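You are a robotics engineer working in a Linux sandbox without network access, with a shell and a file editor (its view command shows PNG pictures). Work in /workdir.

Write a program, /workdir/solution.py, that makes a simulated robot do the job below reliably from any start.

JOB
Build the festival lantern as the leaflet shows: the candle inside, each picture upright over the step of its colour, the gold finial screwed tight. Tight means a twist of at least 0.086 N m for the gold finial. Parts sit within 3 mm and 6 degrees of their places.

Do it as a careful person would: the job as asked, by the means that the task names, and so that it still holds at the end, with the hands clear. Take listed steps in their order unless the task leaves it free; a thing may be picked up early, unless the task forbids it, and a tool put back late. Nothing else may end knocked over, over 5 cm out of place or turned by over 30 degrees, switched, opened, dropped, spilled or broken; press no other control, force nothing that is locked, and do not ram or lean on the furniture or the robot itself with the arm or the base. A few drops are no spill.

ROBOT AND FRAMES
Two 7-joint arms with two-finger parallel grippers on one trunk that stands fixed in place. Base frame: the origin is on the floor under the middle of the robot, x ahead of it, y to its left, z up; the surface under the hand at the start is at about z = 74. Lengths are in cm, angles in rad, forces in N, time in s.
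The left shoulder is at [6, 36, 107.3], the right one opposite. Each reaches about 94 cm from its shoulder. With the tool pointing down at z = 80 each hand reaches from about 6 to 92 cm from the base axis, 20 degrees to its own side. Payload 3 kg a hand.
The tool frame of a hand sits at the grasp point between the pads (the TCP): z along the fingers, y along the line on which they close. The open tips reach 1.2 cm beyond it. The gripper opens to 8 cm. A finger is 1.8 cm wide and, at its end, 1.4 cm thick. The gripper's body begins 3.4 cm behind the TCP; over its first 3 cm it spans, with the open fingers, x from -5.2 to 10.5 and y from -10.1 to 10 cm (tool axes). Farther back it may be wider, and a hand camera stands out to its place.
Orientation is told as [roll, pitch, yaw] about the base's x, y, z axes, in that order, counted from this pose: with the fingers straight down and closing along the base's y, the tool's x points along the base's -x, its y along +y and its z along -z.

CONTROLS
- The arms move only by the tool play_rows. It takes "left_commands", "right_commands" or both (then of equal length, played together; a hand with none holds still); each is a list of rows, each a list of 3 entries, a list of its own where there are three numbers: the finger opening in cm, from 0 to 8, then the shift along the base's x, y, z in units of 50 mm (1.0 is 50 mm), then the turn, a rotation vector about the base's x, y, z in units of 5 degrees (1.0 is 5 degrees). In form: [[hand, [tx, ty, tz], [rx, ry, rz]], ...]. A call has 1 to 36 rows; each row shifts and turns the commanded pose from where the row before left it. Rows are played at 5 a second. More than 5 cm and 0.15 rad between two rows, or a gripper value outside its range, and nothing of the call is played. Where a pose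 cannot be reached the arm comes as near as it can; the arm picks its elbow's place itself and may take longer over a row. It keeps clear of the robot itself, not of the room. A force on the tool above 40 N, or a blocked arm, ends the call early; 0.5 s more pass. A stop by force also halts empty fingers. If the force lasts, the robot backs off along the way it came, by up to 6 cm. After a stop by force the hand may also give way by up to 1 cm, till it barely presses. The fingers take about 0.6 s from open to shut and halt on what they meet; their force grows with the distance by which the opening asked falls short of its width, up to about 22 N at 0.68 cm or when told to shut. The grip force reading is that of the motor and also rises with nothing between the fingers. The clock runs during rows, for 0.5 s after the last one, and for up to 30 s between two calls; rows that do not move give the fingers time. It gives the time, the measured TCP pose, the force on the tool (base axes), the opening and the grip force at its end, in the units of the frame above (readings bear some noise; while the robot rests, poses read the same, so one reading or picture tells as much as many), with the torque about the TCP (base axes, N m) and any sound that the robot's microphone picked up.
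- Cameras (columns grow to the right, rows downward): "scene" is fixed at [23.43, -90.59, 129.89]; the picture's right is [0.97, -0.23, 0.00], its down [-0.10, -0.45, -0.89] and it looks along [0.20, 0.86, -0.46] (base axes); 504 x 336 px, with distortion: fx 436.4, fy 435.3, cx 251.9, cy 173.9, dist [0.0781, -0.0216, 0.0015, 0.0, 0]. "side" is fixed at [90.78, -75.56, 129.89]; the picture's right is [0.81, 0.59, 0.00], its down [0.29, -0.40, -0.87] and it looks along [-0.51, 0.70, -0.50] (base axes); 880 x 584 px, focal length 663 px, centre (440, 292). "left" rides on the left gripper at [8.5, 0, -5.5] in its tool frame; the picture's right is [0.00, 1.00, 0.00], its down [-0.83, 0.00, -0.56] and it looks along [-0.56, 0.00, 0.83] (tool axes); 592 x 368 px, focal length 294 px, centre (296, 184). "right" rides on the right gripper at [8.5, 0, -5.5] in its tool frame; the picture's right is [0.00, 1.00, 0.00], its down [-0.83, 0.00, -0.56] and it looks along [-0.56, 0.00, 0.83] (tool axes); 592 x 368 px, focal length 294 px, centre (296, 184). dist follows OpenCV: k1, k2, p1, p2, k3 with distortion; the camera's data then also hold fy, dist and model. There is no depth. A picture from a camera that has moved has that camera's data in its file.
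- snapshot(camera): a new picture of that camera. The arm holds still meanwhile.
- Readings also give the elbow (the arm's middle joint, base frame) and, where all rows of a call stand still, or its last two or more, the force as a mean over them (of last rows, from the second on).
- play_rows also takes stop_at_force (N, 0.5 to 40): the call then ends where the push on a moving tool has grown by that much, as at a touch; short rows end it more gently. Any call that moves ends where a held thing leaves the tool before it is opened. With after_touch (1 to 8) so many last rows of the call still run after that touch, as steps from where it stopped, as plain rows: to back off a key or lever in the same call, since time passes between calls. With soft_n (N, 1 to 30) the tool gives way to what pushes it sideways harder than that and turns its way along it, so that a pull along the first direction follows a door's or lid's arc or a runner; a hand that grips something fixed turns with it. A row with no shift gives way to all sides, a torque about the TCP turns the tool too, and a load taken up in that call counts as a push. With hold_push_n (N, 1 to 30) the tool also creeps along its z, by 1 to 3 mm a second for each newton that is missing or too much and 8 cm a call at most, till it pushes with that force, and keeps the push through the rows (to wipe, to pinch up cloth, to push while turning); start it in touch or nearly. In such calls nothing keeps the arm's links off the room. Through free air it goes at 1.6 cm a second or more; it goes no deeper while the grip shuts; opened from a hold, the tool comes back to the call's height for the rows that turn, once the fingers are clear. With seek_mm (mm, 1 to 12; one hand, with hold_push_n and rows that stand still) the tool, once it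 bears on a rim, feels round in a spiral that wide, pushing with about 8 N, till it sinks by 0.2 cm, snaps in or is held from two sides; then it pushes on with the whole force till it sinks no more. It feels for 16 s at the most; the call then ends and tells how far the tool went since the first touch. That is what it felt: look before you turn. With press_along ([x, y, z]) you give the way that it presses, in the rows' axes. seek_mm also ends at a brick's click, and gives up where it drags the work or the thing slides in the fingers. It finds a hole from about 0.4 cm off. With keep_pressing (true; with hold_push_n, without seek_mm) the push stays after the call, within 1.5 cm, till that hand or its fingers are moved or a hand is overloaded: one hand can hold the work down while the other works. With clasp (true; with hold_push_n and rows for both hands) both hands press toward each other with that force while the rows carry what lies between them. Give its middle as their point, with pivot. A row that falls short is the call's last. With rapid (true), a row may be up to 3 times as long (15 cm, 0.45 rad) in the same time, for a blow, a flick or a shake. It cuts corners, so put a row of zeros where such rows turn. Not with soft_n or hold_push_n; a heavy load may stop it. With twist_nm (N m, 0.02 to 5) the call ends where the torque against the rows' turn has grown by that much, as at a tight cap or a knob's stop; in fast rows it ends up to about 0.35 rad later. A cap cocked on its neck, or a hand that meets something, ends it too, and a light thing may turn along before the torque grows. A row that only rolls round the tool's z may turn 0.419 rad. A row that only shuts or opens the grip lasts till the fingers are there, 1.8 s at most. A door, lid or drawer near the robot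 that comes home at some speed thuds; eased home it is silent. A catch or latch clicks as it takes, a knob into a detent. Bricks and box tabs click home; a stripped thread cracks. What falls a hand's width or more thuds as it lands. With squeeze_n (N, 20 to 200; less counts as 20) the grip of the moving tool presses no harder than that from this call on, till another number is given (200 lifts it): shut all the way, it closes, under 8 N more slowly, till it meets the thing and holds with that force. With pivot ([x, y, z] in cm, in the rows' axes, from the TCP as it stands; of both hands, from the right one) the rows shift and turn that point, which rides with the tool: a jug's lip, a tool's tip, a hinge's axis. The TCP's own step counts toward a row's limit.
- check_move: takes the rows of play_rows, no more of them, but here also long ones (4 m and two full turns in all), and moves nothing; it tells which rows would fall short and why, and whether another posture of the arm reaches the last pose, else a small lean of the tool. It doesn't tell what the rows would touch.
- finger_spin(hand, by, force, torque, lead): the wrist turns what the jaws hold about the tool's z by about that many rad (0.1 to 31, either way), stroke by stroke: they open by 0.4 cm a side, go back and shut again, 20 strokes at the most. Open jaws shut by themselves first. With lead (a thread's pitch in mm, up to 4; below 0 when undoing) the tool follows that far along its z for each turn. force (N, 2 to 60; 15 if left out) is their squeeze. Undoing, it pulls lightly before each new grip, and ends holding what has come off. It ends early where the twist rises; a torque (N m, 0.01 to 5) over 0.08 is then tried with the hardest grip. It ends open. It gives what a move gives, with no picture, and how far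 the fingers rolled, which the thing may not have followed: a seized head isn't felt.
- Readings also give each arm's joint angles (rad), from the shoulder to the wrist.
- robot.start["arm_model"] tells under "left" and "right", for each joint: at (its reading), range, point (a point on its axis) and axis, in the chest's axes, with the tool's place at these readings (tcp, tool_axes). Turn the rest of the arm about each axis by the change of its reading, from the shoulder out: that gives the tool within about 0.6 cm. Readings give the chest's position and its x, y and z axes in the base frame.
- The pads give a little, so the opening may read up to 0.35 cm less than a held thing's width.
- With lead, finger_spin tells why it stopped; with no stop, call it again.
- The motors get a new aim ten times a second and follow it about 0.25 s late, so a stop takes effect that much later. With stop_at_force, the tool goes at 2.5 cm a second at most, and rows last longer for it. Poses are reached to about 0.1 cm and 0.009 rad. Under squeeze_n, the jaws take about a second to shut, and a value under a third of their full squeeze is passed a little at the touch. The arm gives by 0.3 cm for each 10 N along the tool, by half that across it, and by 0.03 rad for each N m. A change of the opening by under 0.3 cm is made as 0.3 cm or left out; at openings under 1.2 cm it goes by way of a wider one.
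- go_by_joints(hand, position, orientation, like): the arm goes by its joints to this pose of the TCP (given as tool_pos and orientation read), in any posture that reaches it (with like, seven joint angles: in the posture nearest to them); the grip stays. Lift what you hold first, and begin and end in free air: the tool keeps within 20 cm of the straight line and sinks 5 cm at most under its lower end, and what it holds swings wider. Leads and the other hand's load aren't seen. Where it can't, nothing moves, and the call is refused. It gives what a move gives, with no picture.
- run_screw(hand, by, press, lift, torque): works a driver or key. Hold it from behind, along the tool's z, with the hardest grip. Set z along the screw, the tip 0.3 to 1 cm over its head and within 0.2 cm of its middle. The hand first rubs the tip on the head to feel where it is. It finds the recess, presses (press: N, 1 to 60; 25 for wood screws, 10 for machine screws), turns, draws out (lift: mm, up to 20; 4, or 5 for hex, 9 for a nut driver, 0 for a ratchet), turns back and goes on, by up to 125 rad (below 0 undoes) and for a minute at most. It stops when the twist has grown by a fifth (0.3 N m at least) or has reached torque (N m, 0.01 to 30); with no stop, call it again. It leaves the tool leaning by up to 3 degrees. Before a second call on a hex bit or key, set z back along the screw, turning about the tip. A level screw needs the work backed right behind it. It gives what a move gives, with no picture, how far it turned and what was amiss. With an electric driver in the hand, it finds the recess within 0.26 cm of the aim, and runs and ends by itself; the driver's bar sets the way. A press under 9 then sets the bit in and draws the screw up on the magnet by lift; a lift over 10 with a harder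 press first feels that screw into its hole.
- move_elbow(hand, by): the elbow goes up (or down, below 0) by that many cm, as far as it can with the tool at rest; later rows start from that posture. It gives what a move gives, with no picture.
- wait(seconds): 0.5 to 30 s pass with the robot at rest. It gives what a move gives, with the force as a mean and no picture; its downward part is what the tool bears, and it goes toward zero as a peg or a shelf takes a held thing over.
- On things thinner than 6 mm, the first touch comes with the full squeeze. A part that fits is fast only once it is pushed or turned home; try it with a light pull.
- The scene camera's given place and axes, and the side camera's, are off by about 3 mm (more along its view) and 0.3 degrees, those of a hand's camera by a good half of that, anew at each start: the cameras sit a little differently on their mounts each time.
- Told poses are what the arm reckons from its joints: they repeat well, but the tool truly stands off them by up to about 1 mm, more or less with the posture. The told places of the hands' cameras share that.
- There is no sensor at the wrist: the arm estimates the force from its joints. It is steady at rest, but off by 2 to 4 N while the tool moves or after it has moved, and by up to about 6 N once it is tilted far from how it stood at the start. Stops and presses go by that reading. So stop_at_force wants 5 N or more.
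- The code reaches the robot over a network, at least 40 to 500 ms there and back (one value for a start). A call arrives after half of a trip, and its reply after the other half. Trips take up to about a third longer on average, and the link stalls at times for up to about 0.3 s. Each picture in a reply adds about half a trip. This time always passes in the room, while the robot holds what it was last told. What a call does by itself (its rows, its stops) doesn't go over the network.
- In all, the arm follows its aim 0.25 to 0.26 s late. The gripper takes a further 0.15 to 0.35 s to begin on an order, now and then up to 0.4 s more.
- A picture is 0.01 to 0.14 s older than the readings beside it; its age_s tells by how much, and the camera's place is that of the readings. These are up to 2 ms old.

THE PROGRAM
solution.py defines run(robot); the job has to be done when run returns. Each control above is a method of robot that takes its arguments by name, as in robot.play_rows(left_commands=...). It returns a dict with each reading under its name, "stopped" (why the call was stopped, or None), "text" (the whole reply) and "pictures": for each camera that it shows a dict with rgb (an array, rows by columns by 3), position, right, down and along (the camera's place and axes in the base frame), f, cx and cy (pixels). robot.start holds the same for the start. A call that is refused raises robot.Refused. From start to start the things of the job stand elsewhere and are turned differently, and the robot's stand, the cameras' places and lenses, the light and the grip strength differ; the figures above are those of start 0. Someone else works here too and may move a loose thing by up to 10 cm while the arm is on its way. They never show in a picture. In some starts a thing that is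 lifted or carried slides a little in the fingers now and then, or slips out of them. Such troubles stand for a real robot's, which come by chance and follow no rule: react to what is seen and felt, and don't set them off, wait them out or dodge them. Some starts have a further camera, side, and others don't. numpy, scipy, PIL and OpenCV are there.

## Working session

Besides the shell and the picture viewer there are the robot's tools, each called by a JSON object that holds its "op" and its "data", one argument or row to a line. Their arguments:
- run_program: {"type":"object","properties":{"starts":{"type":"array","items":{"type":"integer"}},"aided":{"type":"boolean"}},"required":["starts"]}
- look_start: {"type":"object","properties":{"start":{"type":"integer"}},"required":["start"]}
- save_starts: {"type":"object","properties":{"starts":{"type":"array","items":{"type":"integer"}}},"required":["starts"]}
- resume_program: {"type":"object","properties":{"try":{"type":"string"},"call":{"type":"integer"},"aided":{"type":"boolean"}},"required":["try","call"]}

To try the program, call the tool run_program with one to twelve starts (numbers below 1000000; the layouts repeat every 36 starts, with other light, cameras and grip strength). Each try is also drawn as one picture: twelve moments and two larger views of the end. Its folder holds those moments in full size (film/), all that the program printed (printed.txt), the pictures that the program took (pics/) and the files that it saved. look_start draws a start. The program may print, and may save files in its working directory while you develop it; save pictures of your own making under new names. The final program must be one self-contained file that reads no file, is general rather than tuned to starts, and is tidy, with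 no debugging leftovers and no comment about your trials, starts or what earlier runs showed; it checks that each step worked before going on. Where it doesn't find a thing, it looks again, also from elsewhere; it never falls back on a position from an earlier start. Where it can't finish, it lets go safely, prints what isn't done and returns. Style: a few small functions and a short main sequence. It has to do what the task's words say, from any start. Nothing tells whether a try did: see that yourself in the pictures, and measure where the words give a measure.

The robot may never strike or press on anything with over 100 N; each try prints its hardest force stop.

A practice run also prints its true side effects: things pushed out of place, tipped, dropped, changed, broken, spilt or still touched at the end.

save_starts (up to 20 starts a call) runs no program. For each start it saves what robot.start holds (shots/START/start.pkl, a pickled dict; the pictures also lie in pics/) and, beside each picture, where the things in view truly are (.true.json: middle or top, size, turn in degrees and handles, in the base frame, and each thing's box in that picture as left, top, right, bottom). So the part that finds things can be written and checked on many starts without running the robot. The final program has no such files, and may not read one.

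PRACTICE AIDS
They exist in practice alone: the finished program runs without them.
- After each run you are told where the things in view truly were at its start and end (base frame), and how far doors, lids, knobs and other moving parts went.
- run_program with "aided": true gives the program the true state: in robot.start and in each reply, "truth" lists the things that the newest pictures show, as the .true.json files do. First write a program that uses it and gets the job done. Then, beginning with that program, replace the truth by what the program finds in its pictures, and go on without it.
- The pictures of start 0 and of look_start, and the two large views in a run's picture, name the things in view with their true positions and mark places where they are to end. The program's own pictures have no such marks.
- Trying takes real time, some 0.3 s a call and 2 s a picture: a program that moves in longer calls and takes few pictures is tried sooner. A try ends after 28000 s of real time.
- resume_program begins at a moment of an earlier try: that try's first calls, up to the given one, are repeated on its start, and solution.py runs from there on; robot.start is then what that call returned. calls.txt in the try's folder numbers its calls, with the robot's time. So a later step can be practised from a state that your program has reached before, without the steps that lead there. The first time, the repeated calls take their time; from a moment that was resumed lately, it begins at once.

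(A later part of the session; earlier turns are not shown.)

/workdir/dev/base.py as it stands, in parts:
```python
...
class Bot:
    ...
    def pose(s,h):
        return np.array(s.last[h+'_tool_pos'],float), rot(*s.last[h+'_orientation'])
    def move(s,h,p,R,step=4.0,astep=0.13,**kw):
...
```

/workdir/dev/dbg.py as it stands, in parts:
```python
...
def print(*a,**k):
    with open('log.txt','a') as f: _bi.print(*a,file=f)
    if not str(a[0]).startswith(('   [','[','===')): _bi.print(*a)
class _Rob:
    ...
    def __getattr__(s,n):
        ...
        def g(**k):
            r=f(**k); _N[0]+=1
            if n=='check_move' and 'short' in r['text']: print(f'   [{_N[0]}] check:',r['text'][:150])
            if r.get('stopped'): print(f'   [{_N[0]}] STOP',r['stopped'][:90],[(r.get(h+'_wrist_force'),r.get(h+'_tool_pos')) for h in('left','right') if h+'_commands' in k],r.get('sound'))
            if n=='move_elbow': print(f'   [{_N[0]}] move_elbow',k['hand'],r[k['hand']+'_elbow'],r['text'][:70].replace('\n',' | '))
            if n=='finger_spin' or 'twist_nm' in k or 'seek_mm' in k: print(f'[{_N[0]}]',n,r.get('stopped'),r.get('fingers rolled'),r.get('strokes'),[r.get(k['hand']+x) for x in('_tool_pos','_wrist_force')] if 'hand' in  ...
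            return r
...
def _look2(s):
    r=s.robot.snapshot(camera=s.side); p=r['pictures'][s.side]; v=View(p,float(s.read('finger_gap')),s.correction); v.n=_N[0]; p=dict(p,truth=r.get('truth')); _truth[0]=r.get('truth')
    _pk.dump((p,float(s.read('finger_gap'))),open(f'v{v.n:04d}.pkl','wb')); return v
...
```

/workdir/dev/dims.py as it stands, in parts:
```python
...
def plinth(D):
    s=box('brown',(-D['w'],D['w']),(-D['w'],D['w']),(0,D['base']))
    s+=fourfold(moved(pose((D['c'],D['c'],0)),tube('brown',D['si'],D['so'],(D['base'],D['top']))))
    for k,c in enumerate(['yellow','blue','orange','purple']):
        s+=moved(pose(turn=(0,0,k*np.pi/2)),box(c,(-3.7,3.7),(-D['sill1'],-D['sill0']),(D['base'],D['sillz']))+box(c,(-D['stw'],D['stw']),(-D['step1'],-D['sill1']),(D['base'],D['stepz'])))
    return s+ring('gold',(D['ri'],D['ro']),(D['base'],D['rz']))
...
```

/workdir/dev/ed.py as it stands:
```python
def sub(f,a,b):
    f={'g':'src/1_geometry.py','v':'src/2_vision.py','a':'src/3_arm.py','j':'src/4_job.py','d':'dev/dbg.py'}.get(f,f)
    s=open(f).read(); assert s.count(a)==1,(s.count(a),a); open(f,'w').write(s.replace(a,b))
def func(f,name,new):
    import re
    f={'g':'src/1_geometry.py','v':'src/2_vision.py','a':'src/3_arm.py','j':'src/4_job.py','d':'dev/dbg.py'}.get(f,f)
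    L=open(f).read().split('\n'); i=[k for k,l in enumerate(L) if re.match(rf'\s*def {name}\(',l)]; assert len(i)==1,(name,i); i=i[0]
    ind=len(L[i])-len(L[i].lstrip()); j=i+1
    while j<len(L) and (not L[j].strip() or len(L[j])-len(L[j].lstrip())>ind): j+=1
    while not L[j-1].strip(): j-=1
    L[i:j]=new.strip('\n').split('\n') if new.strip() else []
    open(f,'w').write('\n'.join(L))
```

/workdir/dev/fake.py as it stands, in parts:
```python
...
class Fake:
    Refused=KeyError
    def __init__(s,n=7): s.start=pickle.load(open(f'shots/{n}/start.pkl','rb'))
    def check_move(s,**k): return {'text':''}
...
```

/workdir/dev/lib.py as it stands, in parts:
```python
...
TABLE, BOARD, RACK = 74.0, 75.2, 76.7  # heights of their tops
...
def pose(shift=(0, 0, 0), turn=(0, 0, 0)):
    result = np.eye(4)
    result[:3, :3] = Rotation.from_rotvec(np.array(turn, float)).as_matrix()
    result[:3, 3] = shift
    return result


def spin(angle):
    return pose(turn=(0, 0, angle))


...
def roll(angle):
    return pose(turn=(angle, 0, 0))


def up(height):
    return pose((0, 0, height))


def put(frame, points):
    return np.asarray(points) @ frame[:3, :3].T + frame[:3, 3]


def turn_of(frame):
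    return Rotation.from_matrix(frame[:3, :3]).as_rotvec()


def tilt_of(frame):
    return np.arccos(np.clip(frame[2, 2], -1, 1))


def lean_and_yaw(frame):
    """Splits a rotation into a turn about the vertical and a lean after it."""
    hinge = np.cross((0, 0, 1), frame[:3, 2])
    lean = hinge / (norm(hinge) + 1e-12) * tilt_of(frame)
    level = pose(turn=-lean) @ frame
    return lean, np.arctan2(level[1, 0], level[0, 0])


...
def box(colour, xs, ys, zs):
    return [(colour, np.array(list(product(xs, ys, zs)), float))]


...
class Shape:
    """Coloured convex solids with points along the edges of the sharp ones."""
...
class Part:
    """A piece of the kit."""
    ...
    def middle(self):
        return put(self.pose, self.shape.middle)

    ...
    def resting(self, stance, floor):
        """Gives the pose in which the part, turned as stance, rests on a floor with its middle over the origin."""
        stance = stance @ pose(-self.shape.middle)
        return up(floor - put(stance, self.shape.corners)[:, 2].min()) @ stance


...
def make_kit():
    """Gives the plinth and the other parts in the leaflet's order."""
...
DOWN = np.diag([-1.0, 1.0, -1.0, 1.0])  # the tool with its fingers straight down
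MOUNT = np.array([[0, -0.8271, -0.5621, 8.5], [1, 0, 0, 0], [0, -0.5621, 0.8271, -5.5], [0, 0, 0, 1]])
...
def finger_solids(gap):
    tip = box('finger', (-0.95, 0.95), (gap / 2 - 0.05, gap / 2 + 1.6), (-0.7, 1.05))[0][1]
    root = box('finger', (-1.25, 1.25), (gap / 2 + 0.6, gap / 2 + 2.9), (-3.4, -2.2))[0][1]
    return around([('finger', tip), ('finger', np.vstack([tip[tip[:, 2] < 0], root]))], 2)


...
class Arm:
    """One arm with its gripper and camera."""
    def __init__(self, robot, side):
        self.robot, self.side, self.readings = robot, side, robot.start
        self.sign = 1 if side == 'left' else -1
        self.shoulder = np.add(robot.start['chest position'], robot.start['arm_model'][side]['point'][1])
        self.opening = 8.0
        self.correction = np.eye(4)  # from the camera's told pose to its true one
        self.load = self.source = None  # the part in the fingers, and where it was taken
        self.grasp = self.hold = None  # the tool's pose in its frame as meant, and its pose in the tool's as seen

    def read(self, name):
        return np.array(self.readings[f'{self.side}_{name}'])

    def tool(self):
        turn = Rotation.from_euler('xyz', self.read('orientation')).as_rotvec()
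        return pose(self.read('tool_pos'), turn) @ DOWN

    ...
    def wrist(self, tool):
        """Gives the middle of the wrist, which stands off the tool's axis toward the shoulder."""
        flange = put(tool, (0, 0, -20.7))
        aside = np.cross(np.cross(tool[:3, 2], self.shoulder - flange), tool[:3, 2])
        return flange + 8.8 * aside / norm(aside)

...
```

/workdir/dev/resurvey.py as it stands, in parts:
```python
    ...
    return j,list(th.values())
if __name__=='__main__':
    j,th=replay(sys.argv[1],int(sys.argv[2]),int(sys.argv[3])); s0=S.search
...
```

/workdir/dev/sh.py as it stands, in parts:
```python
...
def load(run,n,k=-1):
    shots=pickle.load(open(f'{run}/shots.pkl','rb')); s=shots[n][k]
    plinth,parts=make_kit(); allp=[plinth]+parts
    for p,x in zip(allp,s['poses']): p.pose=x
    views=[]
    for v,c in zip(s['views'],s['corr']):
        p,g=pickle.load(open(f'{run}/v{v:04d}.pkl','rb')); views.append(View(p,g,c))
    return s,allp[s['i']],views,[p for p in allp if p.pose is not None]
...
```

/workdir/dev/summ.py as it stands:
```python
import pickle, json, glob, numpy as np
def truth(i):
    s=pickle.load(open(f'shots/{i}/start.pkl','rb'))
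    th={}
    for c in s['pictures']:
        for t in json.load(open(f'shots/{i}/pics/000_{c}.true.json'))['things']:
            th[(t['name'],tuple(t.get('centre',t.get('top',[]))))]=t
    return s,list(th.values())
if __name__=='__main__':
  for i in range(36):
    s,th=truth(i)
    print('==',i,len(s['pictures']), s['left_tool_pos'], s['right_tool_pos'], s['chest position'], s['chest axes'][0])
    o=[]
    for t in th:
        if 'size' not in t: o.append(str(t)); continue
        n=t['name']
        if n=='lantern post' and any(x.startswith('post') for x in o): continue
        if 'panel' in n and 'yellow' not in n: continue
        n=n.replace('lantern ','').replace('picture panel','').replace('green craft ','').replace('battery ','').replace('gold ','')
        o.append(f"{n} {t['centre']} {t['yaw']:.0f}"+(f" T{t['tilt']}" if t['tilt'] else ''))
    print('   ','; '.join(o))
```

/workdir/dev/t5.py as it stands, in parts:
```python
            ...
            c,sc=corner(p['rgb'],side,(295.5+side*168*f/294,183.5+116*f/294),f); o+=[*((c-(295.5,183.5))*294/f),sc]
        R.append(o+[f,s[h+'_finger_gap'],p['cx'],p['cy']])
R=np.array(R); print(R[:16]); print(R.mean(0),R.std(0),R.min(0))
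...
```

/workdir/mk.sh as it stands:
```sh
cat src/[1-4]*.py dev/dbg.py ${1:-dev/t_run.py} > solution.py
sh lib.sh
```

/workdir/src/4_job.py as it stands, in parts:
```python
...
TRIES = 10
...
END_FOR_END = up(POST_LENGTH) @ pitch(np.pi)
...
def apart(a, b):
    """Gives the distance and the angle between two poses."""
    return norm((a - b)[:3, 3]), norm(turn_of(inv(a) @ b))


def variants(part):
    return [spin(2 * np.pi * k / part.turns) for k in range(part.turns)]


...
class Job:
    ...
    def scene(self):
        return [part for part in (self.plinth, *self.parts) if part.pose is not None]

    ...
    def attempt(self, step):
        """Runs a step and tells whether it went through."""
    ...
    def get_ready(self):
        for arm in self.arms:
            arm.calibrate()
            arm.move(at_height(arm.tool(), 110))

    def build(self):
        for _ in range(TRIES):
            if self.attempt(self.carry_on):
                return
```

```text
  File "solution.py", line 822, in survey
    self.travel(arm, camera_at(spot, yaw * arm.sign, slant))
    ~~~~~~~~~~~^^^^^^^^^^^^^^^^^^^^^^^^^^^^^^^^^^^^^^^^^^^^^
  File "solution.py", line 791, in travel
    self.park(but=arm)
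    ~~~~~~~~~^^^^^^^^^
  File "solution.py", line 788, in park
    self.cross(arm, spot)
    ~~~~~~~~~~^^^^^^^^^^^
  File "solution.py", line 1241, in _cross2
    _cross(s,a,g); d=apart(a.tool(),g)
    ~~~~~~^^^^^^^
  File "solution.py", line 807, in cross
    if all(arm.clearance(tool, boxes, balls) > 1.8 for tool in arm.waypoints(leg, 2, 0.2)):
       ~~~^^^^^^^^^^^^^^^^^^^^^^^^^^^^^^^^^^^^^^^^^^^^^^^^^^^^^^^^^^^^^^^^^^^^^^^^^^^^^^^^
  File "solution.py", line 807, in <genexpr>
    if all(arm.clearance(tool, boxes, balls) > 1.8 for tool in arm.waypoints(leg, 2, 0.2)):
           ~~~~~~~~~~~~~^^^^^^^^^^^^^^^^^^^^
  File "solution.py", line 621, in clearance
    return min(gaps.min(), floors.min(), norm(balls[balls[:, 3] < 2, :3] - wrist, axis=1).min() - 7.5, wrist[2] - BOARD - 7.5)
                                         ~~~~~~~~~~~~~~~~~~~~~~~~~~~~~~~~~~~~~~~~~~~~~~~~~~~~^^
ValueError: zero-size array to reduction operation minimum which has no identity

start 21: the program crashed; ended at 2 s after 4 calls; force stops 0; side effects: none; picture: runs/032_start21/film.png
truly, at the start (base frame, cm): lantern plinth middle [68.5, -1.2, 76.4], turned -90.0 degrees; battery candle middle [43.6, -9.7, 76.7], turned -74.0 degrees; lantern post middle [53.5, 31.3, 81.4], turned -90.0 degrees; lantern post middle [53.5, 25.3, 81.4], turned -90.0 degrees; lantern post middle [53.5, 19.3, 81.4], turned -90.0 degrees; lantern post middle [53.5, 13.3, 81.4], turned -90.0 degrees; yellow picture panel middle [52.5, -17.2, 80.4], turned 0.0 degrees; blue picture panel middle [52.5, -22.8, 80.4], turned 0.0 degrees; orange picture panel middle [52.5, -28.4, 80.4], turned 0.0 degrees; purple picture panel middle [52.5, -34.0, 80.4], turned 0.0 degrees; top frame middle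 [71.0, 16.6, 79.3], turned -90.0 degrees; large roof middle [73.6, -21.1, 76.7], turned 89.0 degrees; small roof middle [73.4, 37.8, 76.3], turned -154.0 degrees; gold finial middle [44.0, 18.8, 76.2], turned -84.0 degrees; green craft board middle [62.5, -1.2, 75.3], turned -90.0 degrees; yellow t-shirt middle [81.6, -51.2, 75.2], its own corners (two of the hem, then the upper outer ends) [[69.1, -44.1, 74.2], [70.4, -43.8, 75.2], [79.2, -52.2, 75.6], [79.7, -53.8, 74.5]], the middle of its top edge [71.8, -58.3, 74.9], 25% lying open
truly, at the end (base frame, cm): lantern plinth middle [68.5, -1.2, 76.4], turned -90.0 degrees; battery candle middle [43.6, -9.7, 76.7], turned -74.0 degrees; lantern post middle [53.5, 31.3, 81.4], turned -90.0 degrees; lantern post middle [53.5, 25.3, 81.4], turned -90.0 degrees; lantern post middle [53.5, 19.3, 81.4], turned -90.0 degrees; lantern post middle [53.5, 13.3, 81.4], turned -90.0 degrees; yellow picture panel middle [52.5, -17.2, 80.4], turned 0.0 degrees; blue picture panel middle [52.5, -22.8, 80.4], turned 0.0 degrees; orange picture panel middle [52.5, -28.4, 80.4], turned 0.0 degrees; purple picture panel middle [52.5, -34.0, 80.4], turned 0.0 degrees; top frame middle [71.0, 16.6, 79.3], turned -90.0 degrees; large roof middle [73.6, -21.1, 76.7], turned 89.0 degrees; small roof middle [73.4, 37.8, 76.3], turned -154.0 degrees; gold finial middle [44.0, 18.8, 76.2], turned -84.0 degrees; green craft board middle [62.5, -1.2, 75.3], turned -90.0 degrees
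Traceback (most recent call last):
  File "solution.py", line 1272, in run
    try: job.get_ready(); job.build(); job.attempt(job.park); print('tight',job.tight,'cpu',round(_tm.process_time()))
                          ~~~~~~~~~^^
  File "solution.py", line 1171, in build
    if self.attempt(self.carry_on):
       ~~~~~~~~~~~~^^^^^^^^^^^^^^^
  File "solution.py", line 1158, in attempt
    step()
    ~~~~^^
  File "solution.py", line 1146, in carry_on
    self.survey()
    ~~~~~~~~~~~^^
  File "solution.py", line 1229, in g
    try: r=f(s,*a,**k)
           ~^^^^^^^^^^
  File "solution.py", line 822, in survey
    self.travel(arm, camera_at(spot, yaw * arm.sign, slant))
    ~~~~~~~~~~~^^^^^^^^^^^^^^^^^^^^^^^^^^^^^^^^^^^^^^^^^^^^^
  File "solution.py", line 791, in travel
    self.park(but=arm)
    ~~~~~~~~~^^^^^^^^^
  File "solution.py", line 788, in park
    self.cross(arm, spot)
    ~~~~~~~~~~^^^^^^^^^^^
  File "solution.py", line 1241, in _cross2
    _cross(s,a,g); d=apart(a.tool(),g)
    ~~~~~~^^^^^^^
  File "solution.py", line 807, in cross
    if all(arm.clearance(tool, boxes, balls) > 1.8 for tool in arm.waypoints(leg, 2, 0.2)):
       ~~~^^^^^^^^^^^^^^^^^^^^^^^^^^^^^^^^^^^^^^^^^^^^^^^^^^^^^^^^^^^^^^^^^^^^^^^^^^^^^^^^
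  File "solution.py", line 807, in <genexpr>
    if all(arm.clearance(tool, boxes, balls) > 1.8 for tool in arm.waypoints(leg, 2, 0.2)):
           ~~~~~~~~~~~~~^^^^^^^^^^^^^^^^^^^^
  File "solution.py", line 621, in clearance
    return min(gaps.min(), floors.min(), norm(balls[balls[:, 3] < 2, :3] - wrist, axis=1).min() - 7.5, wrist[2] - BOARD - 7.5)
                                         ~~~~~~~~~~~~~~~~~~~~~~~~~~~~~~~~~~~~~~~~~~~~~~~~~~~~^^
ValueError: zero-size array to reduction operation minimum which has no identity

start 25: the program crashed; ended at 3 s after 4 calls; force stops 0; side effects: none; picture: runs/032_start25/film.png
truly, at the start (base frame, cm): lantern plinth middle [68.2, -2.9, 76.4], turned -91.0 degrees; battery candle middle [47.3, -11.9, 77.8], turned 30.0 degrees; lantern post middle [53.5, 29.7, 81.4], turned -91.0 degrees; lantern post middle [53.4, 23.7, 81.4], turned -91.0 degrees; lantern post middle [53.4, 17.7, 81.4], turned -91.0 degrees; lantern post middle [53.3, 11.7, 81.4], turned -91.0 degrees; yellow picture panel middle [52.0, -18.8, 80.4], turned -1.0 degrees; blue picture panel middle [52.0, -24.4, 80.4], turned -1.0 degrees; orange picture panel middle [51.9, -30.0, 80.4], turned -1.0 degrees; purple picture panel middle [51.9, -35.6, 80.4], turned -1.0 degrees; top frame middle [64.6, 18.6, 79.3], turned -99.0 degrees; large roof middle [71.6, -31.6, 76.7], turned -4.0 degrees; small roof middle [68.2, 35.7, 76.3], turned 20.0 degrees; gold finial middle [49.7, -3.0, 76.8], turned 82.0 degrees; green craft board middle [62.2, -2.9, 75.3], turned -91.0 degrees
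truly, at the end (base frame, cm): lantern plinth middle [68.2, -2.9, 76.4], turned -91.0 degrees; battery candle middle [47.3, -11.9, 77.8], turned 30.0 degrees; lantern post middle [53.5, 29.7, 81.4], turned -91.0 degrees; lantern post middle [53.4, 23.7, 81.4], turned -91.0 degrees; lantern post middle [53.4, 17.7, 81.4], turned -91.0 degrees; lantern post middle [53.3, 11.7, 81.4], turned -91.0 degrees; yellow picture panel middle [52.0, -18.8, 80.4], turned -1.0 degrees; blue picture panel middle [52.0, -24.4, 80.4], turned -1.0 degrees; orange picture panel middle [51.9, -30.0, 80.4], turned -1.0 degrees; purple picture panel middle [51.9, -35.6, 80.4], turned -1.0 degrees; top frame middle [64.6, 18.6, 79.3], turned -99.0 degrees; large roof middle [71.6, -31.6, 76.7], turned -4.0 degrees; small roof middle [68.2, 35.7, 76.3], turned 20.0 degrees; gold finial middle [49.7, -3.0, 76.8], turned 82.0 degrees; green craft board middle [62.2, -2.9, 75.3], turned -91.0 degrees
Traceback (most recent call last):
  File "solution.py", line 1272, in run
    try: job.get_ready(); job.build(); job.attempt(job.park); print('tight',job.tight,'cpu',round(_tm.process_time()))
                          ~~~~~~~~~^^
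  File "solution.py", line 1171, in build
    if self.attempt(self.carry_on):
       ~~~~~~~~~~~~^^^^^^^^^^^^^^^
  File "solution.py", line 1158, in attempt
    step()
    ~~~~^^
  File "solution.py", line 1146, in carry_on
    self.survey()
    ~~~~~~~~~~~^^
  File "solution.py", line 1229, in g
    try: r=f(s,*a,**k)
           ~^^^^^^^^^^
  File "solution.py", line 822, in survey
    self.travel(arm, camera_at(spot, yaw * arm.sign, slant))
    ~~~~~~~~~~~^^^^^^^^^^^^^^^^^^^^^^^^^^^^^^^^^^^^^^^^^^^^^
  File "solution.py", line 791, in travel
    self.park(but=arm)
    ~~~~~~~~~^^^^^^^^^
  File "solution.py", line 788, in park
    self.cross(arm, spot)
    ~~~~~~~~~~^^^^^^^^^^^
  File "solution.py", line 1241, in _cross2
    _cross(s,a,g); d=apart(a.tool(),g)
    ~~~~~~^^^^^^^
  File "solution.py", line 807, in cross
    if all(arm.clearance(tool, boxes, balls) > 1.8 for tool in arm.waypoints(leg, 2, 0.2)):
       ~~~^^^^^^^^^^^^^^^^^^^^^^^^^^^^^^^^^^^^^^^^^^^^^^^^^^^^^^^^^^^^^^^^^^^^^^^^^^^^^^^^
  File "solution.py", line 807, in <genexpr>
    if all(arm.clearance(tool, boxes, balls) > 1.8 for tool in arm.waypoints(leg, 2, 0.2)):
           ~~~~~~~~~~~~~^^^^^^^^^^^^^^^^^^^^
  File "solution.py", line 621, in clearance
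    return min(gaps.min(), floors.min(), norm(balls[balls[:, 3] < 2, :3] - wrist, axis=1).min() - 7.5, wrist[2] - BOARD - 7.5)
                                         ~~~~~~~~~~~~~~~~~~~~~~~~~~~~~~~~~~~~~~~~~~~~~~~~~~~~^^
ValueError: zero-size array to reduction operation minimum which has no identity

start 30: the program crashed; ended at 3 s after 4 calls; force stops 0; side effects: none; picture: runs/032_start30/film.png
truly, at the start (base frame, cm): lantern plinth middle [68.3, -4.9, 76.4], turned -112.0 degrees; battery candle middle [43.6, -21.7, 76.7], turned 6.0 degrees; lantern post middle [53.5, 31.3, 81.4], turned -90.0 degrees; lantern post middle [53.5, 25.3, 81.4], turned -90.0 degrees; lantern post middle [53.5, 19.3, 81.4], turned -90.0 degrees; lantern post middle [53.5, 13.3, 81.4], turned -90.0 degrees; yellow picture panel middle [52.5, -17.2, 80.4], turned 0.0 degrees; blue picture panel middle [52.5, -22.8, 80.4], turned 0.0 degrees; orange picture panel middle [52.5, -28.4, 80.4], turned 0.0 degrees; purple picture panel middle [52.5, -34.0, 80.4], turned 0.0 degrees; top frame middle [71.0, 16.6, 79.3], turned -90.0 degrees; large roof middle [72.9, -28.3, 76.7], turned -155.0 degrees; small roof middle [63.5, 30.6, 76.6], turned -29.0 degrees; gold finial middle [51.2, 1.7, 76.8], turned 107.0 degrees; green craft board middle [62.5, -1.2, 75.3], turned -90.0 degrees; lantern leaflet middle [94.0, 25.4, 87.3], turned -81.0 degrees
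truly, at the end (base frame, cm): lantern plinth middle [68.3, -4.9, 76.4], turned -112.0 degrees; battery candle middle [43.6, -21.7, 76.7], turned 6.0 degrees; lantern post middle [53.5, 31.3, 81.4], turned -90.0 degrees; lantern post middle [53.5, 25.3, 81.4], turned -90.0 degrees; lantern post middle [53.5, 19.3, 81.4], turned -90.0 degrees; lantern post middle [53.5, 13.3, 81.4], turned -90.0 degrees; yellow picture panel middle [52.5, -17.2, 80.4], turned 0.0 degrees; blue picture panel middle [52.5, -22.8, 80.4], turned 0.0 degrees; orange picture panel middle [52.5, -28.4, 80.4], turned 0.0 degrees; purple picture panel middle [52.5, -34.0, 80.4], turned 0.0 degrees; top frame middle [71.0, 16.6, 79.3], turned -90.0 degrees; large roof middle [72.9, -28.3, 76.7], turned -155.0 degrees; small roof middle [63.5, 30.6, 76.6], turned -29.0 degrees; gold finial middle [51.2, 1.7, 76.8], turned 107.0 degrees; green craft board middle [62.5, -1.2, 75.3], turned -90.0 degrees
Traceback (most recent call last):
  File "solution.py", line 1272, in run
    try: job.get_ready(); job.build(); job.attempt(job.park); print('tight',job.tight,'cpu',round(_tm.process_time()))
                          ~~~~~~~~~^^
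  File "solution.py", line 1171, in build
    if self.attempt(self.carry_on):
       ~~~~~~~~~~~~^^^^^^^^^^^^^^^
  File "solution.py", line 1158, in attempt
    step()
    ~~~~^^
  File "solution.py", line 1146, in carry_on
    self.survey()
    ~~~~~~~~~~~^^
  File "solution.py", line 1229, in g
    try: r=f(s,*a,**k)
           ~^^^^^^^^^^
  File "solution.py", line 822, in survey
    self.travel(arm, camera_at(spot, yaw * arm.sign, slant))
    ~~~~~~~~~~~^^^^^^^^^^^^^^^^^^^^^^^^^^^^^^^^^^^^^^^^^^^^^
  File "solution.py", line 791, in travel
    self.park(but=arm)
    ~~~~~~~~~^^^^^^^^^
  File "solution.py", line 788, in park
    self.cross(arm, spot)
    ~~~~~~~~~~^^^^^^^^^^^
  File "solution.py", line 1241, in _cross2
    _cross(s,a,g); d=apart(a.tool(),g)
    ~~~~~~^^^^^^^
  File "solution.py", line 807, in cross
    if all(arm.clearance(tool, boxes, balls) > 1.8 for tool in arm.waypoints(leg, 2, 0.2)):
       ~~~^^^^^^^^^^^^^^^^^^^^^^^^^^^^^^^^^^^^^^^^^^^^^^^^^^^^^^^^^^^^^^^^^^^^^^^^^^^^^^^^
  File "solution.py", line 807, in <genexpr>
    if all(arm.clearance(tool, boxes, balls) > 1.8 for tool in arm.waypoints(leg, 2, 0.2)):
           ~~~~~~~~~~~~~^^^^^^^^^^^^^^^^^^^^
  File "solution.py", line 621, in clearance
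    return min(gaps.min(), floors.min(), norm(balls[balls[:, 3] < 2, :3] - wrist, axis=1).min() - 7.5, wrist[2] - BOARD - 7.5)
                                         ~~~~~~~~~~~~~~~~~~~~~~~~~~~~~~~~~~~~~~~~~~~~~~~~~~~~^^
ValueError: zero-size array to reduction operation minimum which has no identity
```

```bash
cd /workdir && cat dev/off.py && cat lib.sh && ls shots | tr '\n' ' ' && python - <<'EOF'
import json,glob
f=glob.glob('shots/6/pics/*side.true.json')+glob.glob('shots/6/pics/*scene.true.json')
d=json.load(open(f[0])); t=d['things'] if isinstance(d,dict) else d
print(t[1]); print([x['name'] for x in t])
EOF
```

```text
import sys,glob,json,time,pickle; sys.path[:0]=['.','dev']
from lib import *
import lib as S
from summ import truth
np.set_printoptions(precision=2,suppress=True,linewidth=170)
def pic(f):
    p=json.load(open(f[:-4]+'.json')); p['rgb']=cv2.imread(f)[:,:,::-1]; return p
def overlay(view,parts,scene,scale=2,creases=True):
    im=cv2.resize(np.uint8(view.image[:,:,::-1]*(0.6+0.4*view.clear[...,None])),None,fx=scale,fy=scale,interpolation=cv2.INTER_CUBIC)
    for p in parts:
        e=nearest_edges(view,p,scene,(not creases,0,2))
        if not len(e[0]): continue
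        r=abs(misses([view],[e],p.pose)); uv=view.project(put(p.pose,e[0]))
        for (u,v),x in zip((uv+.5)*scale,r): cv2.circle(im,(int(u),int(v)),1,(0,255,0) if x<.4 else (255,0,255),-1)
    return im
def nearest_truth(p,th):
    key={'top frame':'frame'}.get(p.name,p.name).replace(' panel',' picture')
    c=[t for t in th if key in t['name']]
    return min(c,key=lambda t:norm(np.array(t['centre'])-p.middle())) if c else None
cat src/[1-4]*.py > dev/lib.py
0 1 10 11 12 13 14 15 16 17 18 19 2 20 21 22 23 24 25 26 27 28 29 3 30 31 32 33 34 35 4 5 6 7 8 9 {'name': 'battery candle', 'centre': [32.5, 1.3, 77.8], 'size': [3.8, 3.8, 5.3], 'yaw': 178.0, 'tilt': 0, 'foot_top_z': [75.2, 80.5], 'box': [402, 329, 422, 351]}
['lantern plinth', 'battery candle', 'lantern post', 'lantern post', 'lantern post', 'lantern post', 'yellow picture panel', 'blue picture panel', 'orange picture panel', 'purple picture panel', 'top frame', 'large roof', 'small roof', 'gold finial', 'lantern leaflet', 'green craft board']
```

```bash
cd /workdir && cat > dev/simu.py <<'EOF'
# kinematic stand-in for the robot: catches code errors and shows plans. simu.py START [part_index x y yaw tilt]...
import sys,glob,json,pickle,os,time
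import numpy as np
src=''.join(open(f).read() for f in sorted(glob.glob('src/[1-4]*.py')))+open('dev/dbg.py').read()+open('dev/t_run.py').read()
exec(compile(src,'all','exec'))
RGB=dict(red=(200,40,35),orange=(235,130,30),gold=(215,170,50),yellow=(235,220,50),blue=(40,90,190),purple=(130,60,190),cream=(235,235,195),brown=(45,40,38),green=(80,130,106),grey=(150,150,155),finger=(30,30,30))
class Sim:
    class Refused(Exception): pass
    def __init__(s,n):
        s.start=pickle.load(open(f'shots/{n}/start.pkl','rb')); s.r={k:v for k,v in s.start.items() if k not in('pictures','arm_model')}
        th={}
        for f in glob.glob(f'shots/{n}/pics/*.true.json'):
            d=json.load(open(f))
            for t in d['things'] if isinstance(d,dict) else d:
                if 'centre' in t: th[t['name'],tuple(t['centre'])]=t
        th=list(th.values()); s.plinth,s.parts=make_kit(); s.all=[s.plinth]+s.parts
        for p in s.all:
            key={'top frame':'frame'}.get(p.name,p.name).replace(' panel',' picture'); t=[t for t in th if key in t['name']][0]; th.remove(t)
            p.pose=pose(t['centre'])@spin(np.radians(t['yaw']))@roll(np.radians(t['tilt']))@pose(-p.shape.middle)
        b=[t for t in th if 'board' in t['name']][0]
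        s.fixed=[Part('board',Shape(box('green',(-37,37),(-17,17),(TABLE,BOARD))),pose=pose(b['centre'][:2]+[0])@spin(np.radians(b['yaw'])))]
        s.T={h:Arm(s,h).tool() for h in('left','right')}; s.gap=dict(left=8,right=8); s.held=dict(left=None,right=None); s.drop=None
    def reply(s,**k):
        for h,T in s.T.items():
            s.r[h+'_tool_pos']=T[:3,3].tolist(); s.r[h+'_orientation']=Rotation.from_matrix((T@DOWN)[:3,:3]).as_euler('xyz').tolist(); s.r[h+'_finger_gap']=s.gap[h]
            a=_job.arms[h=='right']; s.r[h+'_elbow']=((a.shoulder+a.wrist(T))/2+(0,0,25)).tolist()
        return dict(s.r,**{'stopped':None,'text':'',**k})
    def check_move(s,**k): return s.reply()
    def wait(s,**k): return s.reply()
    def move_elbow(s,**k): return s.reply()
    def finger_spin(s,**k): s.parts[-1].pose=s.plinth.pose@s.parts[-1].seat; return s.reply(stopped='the twist rose')
    def play_rows(s,left_commands=None,right_commands=None,**k):
        for h,rows in(('left',left_commands),('right',right_commands)):
            for g,t,r in rows or []:
                assert norm(t)<=1 and norm(r)<=1.72,(t,r)
                T=s.T[h]; s.T[h]=T=pose(T[:3,3]+5*np.array(t),np.radians(5*np.array(r)))@pose((0,0,0),turn_of(T))
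                if s.held[h]:
                    p,H=s.held[h]; p.pose=T@H
                    if g>s.gap[h]+.1: s.held[h]=None; s.gap[h]=g; s.rest(p)
                    elif s.drop and s.drop[0] is p and T[2,3]>92: p.pose=s.drop[1]; s.drop=None; s.held[h]=None; s.gap[h]=0
                else:
                    s.gap[h]=g
                    for p in s.parts if g==0 else []:
                        q=put(inv(p.pose)@T,np.mgrid[-.8:.9:.4,-3:3:.05,-.8:1.1:.3].reshape(3,-1).T); ins=np.any([(q@pl[:,:3].T+pl[:,3]).max(1)<0 for pl in p.shape.planes],axis=0)
                        y=put(inv(T)@p.pose,q[ins])[:,1]
                        if len(y) and y.min()<.3 and y.max()>-.3 and np.ptp(y)<5.5: s.gap[h]=max(np.ptp(y),.3); s.held[h]=p,inv(T)@p.pose; break
        return s.reply()
    def rest(s,p):
        lean,yaw=lean_and_yaw(p.pose)
        if p.name=='post' and norm(lean)>2.5: p.pose=p.pose@END_FOR_END; lean,yaw=lean_and_yaw(p.pose)
        for q in s.parts:
            seat=s.plinth.pose@q.seat
            if q.name==p.name and apart(seat,p.pose)[0]<1.2: p.pose=min((up(p.thread)@seat@t for t in variants(p)),key=lambda f:apart(f,p.pose)[1]); return
        stance=spin(yaw) if norm(lean)<.7 else pose(turn=turn_of(p.pose))
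        if p.middle()[2]<84: p.pose=pose(p.middle()*(1,1,0))@p.resting(stance,BOARD)
    def snapshot(s,camera):
        C=s.T[camera]@MOUNT; v,u=np.mgrid[:368,:592]; rays=np.stack([(u-295.5)/294,(v-183.5)/294,np.ones(u.shape)],-1).astype('f')
        depth=np.full(u.shape,1e9); im=np.full((368,592,3),170.)
        hand=Part('',Shape(finger_solids(s.gap[camera])),pose=s.T[camera])
        for p in s.all+s.fixed+[hand]:
            F=inv(C)@p.pose
            for (col,c),pl in zip(p.shape.solids,p.shape.planes):
                q=put(F,c); px=q[:,:2]/np.maximum(q[:,2:],.1)*294+(295.5,183.5); (a,b),(e,f)=np.int32(px.min(0).clip(0,600)),np.int32(px.max(0).clip(0,600))+2
                R=rays[b:f,a:e]
                if not R.size or q[:,2].max()<0: continue
                n=pl[:,:3]@F[:3,:3].T; rate=R@n.T+1e-9; t=-(pl[:,3]-n@F[:3,3])/rate
                en=np.where(rate<0,t,-1e9); k=en.argmax(2); en=en.max(2); hit=(en<np.where(rate>0,t,1e9).min(2))&(en>0)&(en<depth[b:f,a:e])
                depth[b:f,a:e][hit]=en[hit]; im[b:f,a:e][hit]=(np.array(RGB[col])*(.72+.28*(n@C[:3,:3].T@(.35,.5,.8)))[:,None])[k[hit]]
        th=[dict(name={'top frame':'frame'}.get(p.name,p.name).replace(' panel',' picture'),centre=p.middle(),yaw=np.degrees(lean_and_yaw(p.pose)[1]),tilt=round(np.degrees(tilt_of(p.pose)))) for p in s.all]
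        return s.reply(truth=th,pictures={camera:dict(rgb=np.uint8(cv2.GaussianBlur(im,(0,0),.6)),position=C[:3,3],right=C[:3,0],down=C[:3,1],along=C[:3,2],f=294,cx=296,cy=184)})
if __name__=='__main__':
    sim=Sim(int(sys.argv[1])); Arm.calibrate=lambda a:None; TRIES=3; _catch=KeyboardInterrupt
    if len(sys.argv)>2:
        i,x,y,yaw,tilt=map(float,sys.argv[2:7]); p=sim.parts[int(i)]; sim.drop=p,pose((x,y,0))@p.resting(spin(yaw)@roll(tilt),BOARD)
    d=f'runs/sim{os.environ.get("S","")}'; os.system(f'rm -rf {d}; mkdir -p {d}'); os.chdir(d)
    run(sim)
    print('off seat:',[(p.name,round(e,2)) for p in sim.parts if (e:=min(norm(put(sim.plinth.pose@q.seat,q.shape.middle)-p.middle()) for q in sim.parts if q.name==p.name))>.1])
EOF
cat > dev/t_run.py <<'EOF'
_catch=Exception
def _guard(f):
    import traceback
    try: f()
    except _catch as e: print('CRASH',repr(e)[:200],[(t.name,t.lineno) for t in traceback.extract_tb(e.__traceback__)][-4:])
    finally: _pk.dump(_shots,open('shots.pkl','wb'))
def run(robot):
    job=Job(_Rob(robot))
    _guard(lambda:(job.get_ready(),job.build(),job.attempt(job.park),print('tight',job.tight,'cpu',round(_tm.process_time()))))
EOF
cat > dev/x.py <<'EOF'
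from ed import *
sub('a','''        return min(gaps.min(), floors.min(), norm(balls[balls[:, 3] < 2, :3] - wrist, axis=1).min() - 7.5, wrist[2] - BOARD - 7.5)''','''        to_wrist = norm(balls[balls[:, 3] < 2, :3] - wrist, axis=1).min(initial=wrist[2] - BOARD)
        return min(gaps.min(), floors.min(), to_wrist - 7.5)''')
EOF
python dev/x.py; export OMP_NUM_THREADS=1 OPENBLAS_NUM_THREADS=1; (time S=a python dev/simu.py 5 2>&1 | tail -8) 2>&1 | grep -v '^$' & (S=b python dev/simu.py 6 2>&1 | tail -8) ; wait
```

```text
tight True cpu 85
off seat: []
real	1m26.323s
user	1m22.996s
sys	0m2.452s
Setback: the fingers do not get round the finial.
tight True cpu 143
off seat: []
```

```bash
cd /workdir && grep -n -A40 'checkpoint.*small roof' runs/simb/log.txt | grep -E 'finial|SETBACK|done|cross' | cut -c1-210 | head -24; grep -E 'plan finial|pick|set_down|stood' runs/simb/log.txt | tail -7 | cut -c1-200
```

```text
233-[301] plan finial: left take [23.3 -0.  75.6] lean 12 yaw -25 strain 1.2 give [52.6 30.9 76.9] lean 46 yaw -60 strain 4.0
234-   [305] search finial 1.68 at [22.102  0.499 74.994] tilt 111.2 yaw 156.2 | err [ 0.   -0.   -0.01] yaw 0.2 tilt 111.2/111
235-   [309] fit finial d=[-0.009 -0.002  0.006 -0.001 -0.001 -0.001] out=0.96/114 det=0.91/233 | err [-0.01  0.    0.  ] yaw -0.0 tilt 111.1/111
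236-   [312] fit finial (held) d=[-0.021 -0.005  0.024 -0.003 -0.005 -0.   ] out=0.94/83 det=0.89/196 | err [-0.03  0.01  0.01] yaw 0.1 tilt 110.8/111
238-   [314] fit finial (held) d=[ 0.005  0.003 -0.009  0.002  0.002  0.001] out=0.94/84 det=0.89/197 | err [-0.    0.    0.02] yaw 0.1 tilt 53.9/54
240-[319] set_down done
241-=== checkpoint 319 stood finial
242-[320] plan finial: left take [52.  32.  76.9] lean 0 yaw -60 strain 0.0 give [48.6  2.  97.5] lean 0 yaw -75 strain 0.0
243-   [324] search finial 1.65 at [52.176 31.313 78.123] tilt 20.4 yaw -145.5 | err [ 0.17 -0.68  0.62] yaw 4.6 tilt 20.4/54
244-[325] plan finial: left take [52.1 31.4 78.3] lean 13 yaw -39 strain 0.3 give [48.6  2.  97.6] lean 7 yaw -75 strain 0.1
245-   [329] search finial 1.52 at [51.849 31.262 78.101] tilt 27.8 yaw -35.7 | err [-0.15 -0.73  0.6 ] yaw 24.3 tilt 27.8/54
246-   [333] fit finial d=[ 0.03  -0.015 -0.138  0.001  0.     0.012] out=0.42/113 det=0.20/234 | err [-0.09 -0.79  0.48] yaw 12.1 tilt 27.8/54
247-[335] pick SETBACK the fingers do not get round the finial
248-[335] install SETBACK the fingers do not get round the finial
249-Setback: the fingers do not get round the finial.
251-   [344] fit finial d=[ 0.027 -0.079  0.283  0.029  0.004  0.014] out=0.00/68 det=0.36/140 | err [ -3.29 -29.93  19.93] yaw -14.2 tilt 1.7/54
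252-   [344] search finial 1.61 at [51.95  31.493 77.864] tilt 27.7 yaw -48.4 | err [-0.05 -0.5   0.36] yaw 11.6 tilt 27.7/54
254-[346] plan finial: left take [51.9 31.5 78. ] lean 28 yaw -48 strain 1.5 give [48.6  2.  97.5] lean 0 yaw -75 strain 0.0
255-   [350] search finial 1.60 at [53.422 30.145 75.833] tilt 124.7 yaw 54.5 | err [ 1.42 -1.85 -1.67] yaw 24.6 tilt 124.7/54
256-[351] plan finial: left take [52.6 30.9 76.8] lean 34 yaw -45 strain 2.3 give [47.3 23.2 76.9] lean 25 yaw -60 strain 1.2
257-   [355] search finial 1.50 at [52.003 31.995 77.509] tilt 53.9 yaw -132.7 | err [ 0. -0.  0.] yaw 17.3 tilt 53.9/54
258-[356] plan finial: left take [52.6 30.9 76.7] lean 23 yaw -60 strain 1.0 give [48.1 29.9 76.9] lean 31 yaw -60 strain 1.8
259-   [360] search finial 1.75 at [51.999 32.001 77.511] tilt 53.8 yaw 119.5 | err [-0.    0.    0.01] yaw -0.4 tilt 53.8/54
260-   [364] fit finial d=[-0.002 -0.    -0.01  -0.     0.     0.   ] out=0.94/81 det=0.90/194 | err [ 0. -0.  0.] yaw 0.2 tilt 53.8/54
[351] plan finial: left take [52.6 30.9 76.8] lean 34 yaw -45 strain 2.3 give [47.3 23.2 76.9] lean 25 yaw -60 strain 1.2
[356] plan finial: left take [52.6 30.9 76.7] lean 23 yaw -60 strain 1.0 give [48.1 29.9 76.9] lean 31 yaw -60 strain 1.8
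[367] pick gap 3.3 force 0.1
[374] set_down done
=== checkpoint 374 stood finial
[375] plan finial: left take [48. 30. 77.] lean 7 yaw -60 strain 0.1 give [48.6  2.  97.6] lean 7 yaw -75 strain 0.1
[386] pick gap 2.4 force 0.1
```

```bash
cd /workdir && sh mk.sh && rm -rf runs/032_*
```

```text
(no output)
```

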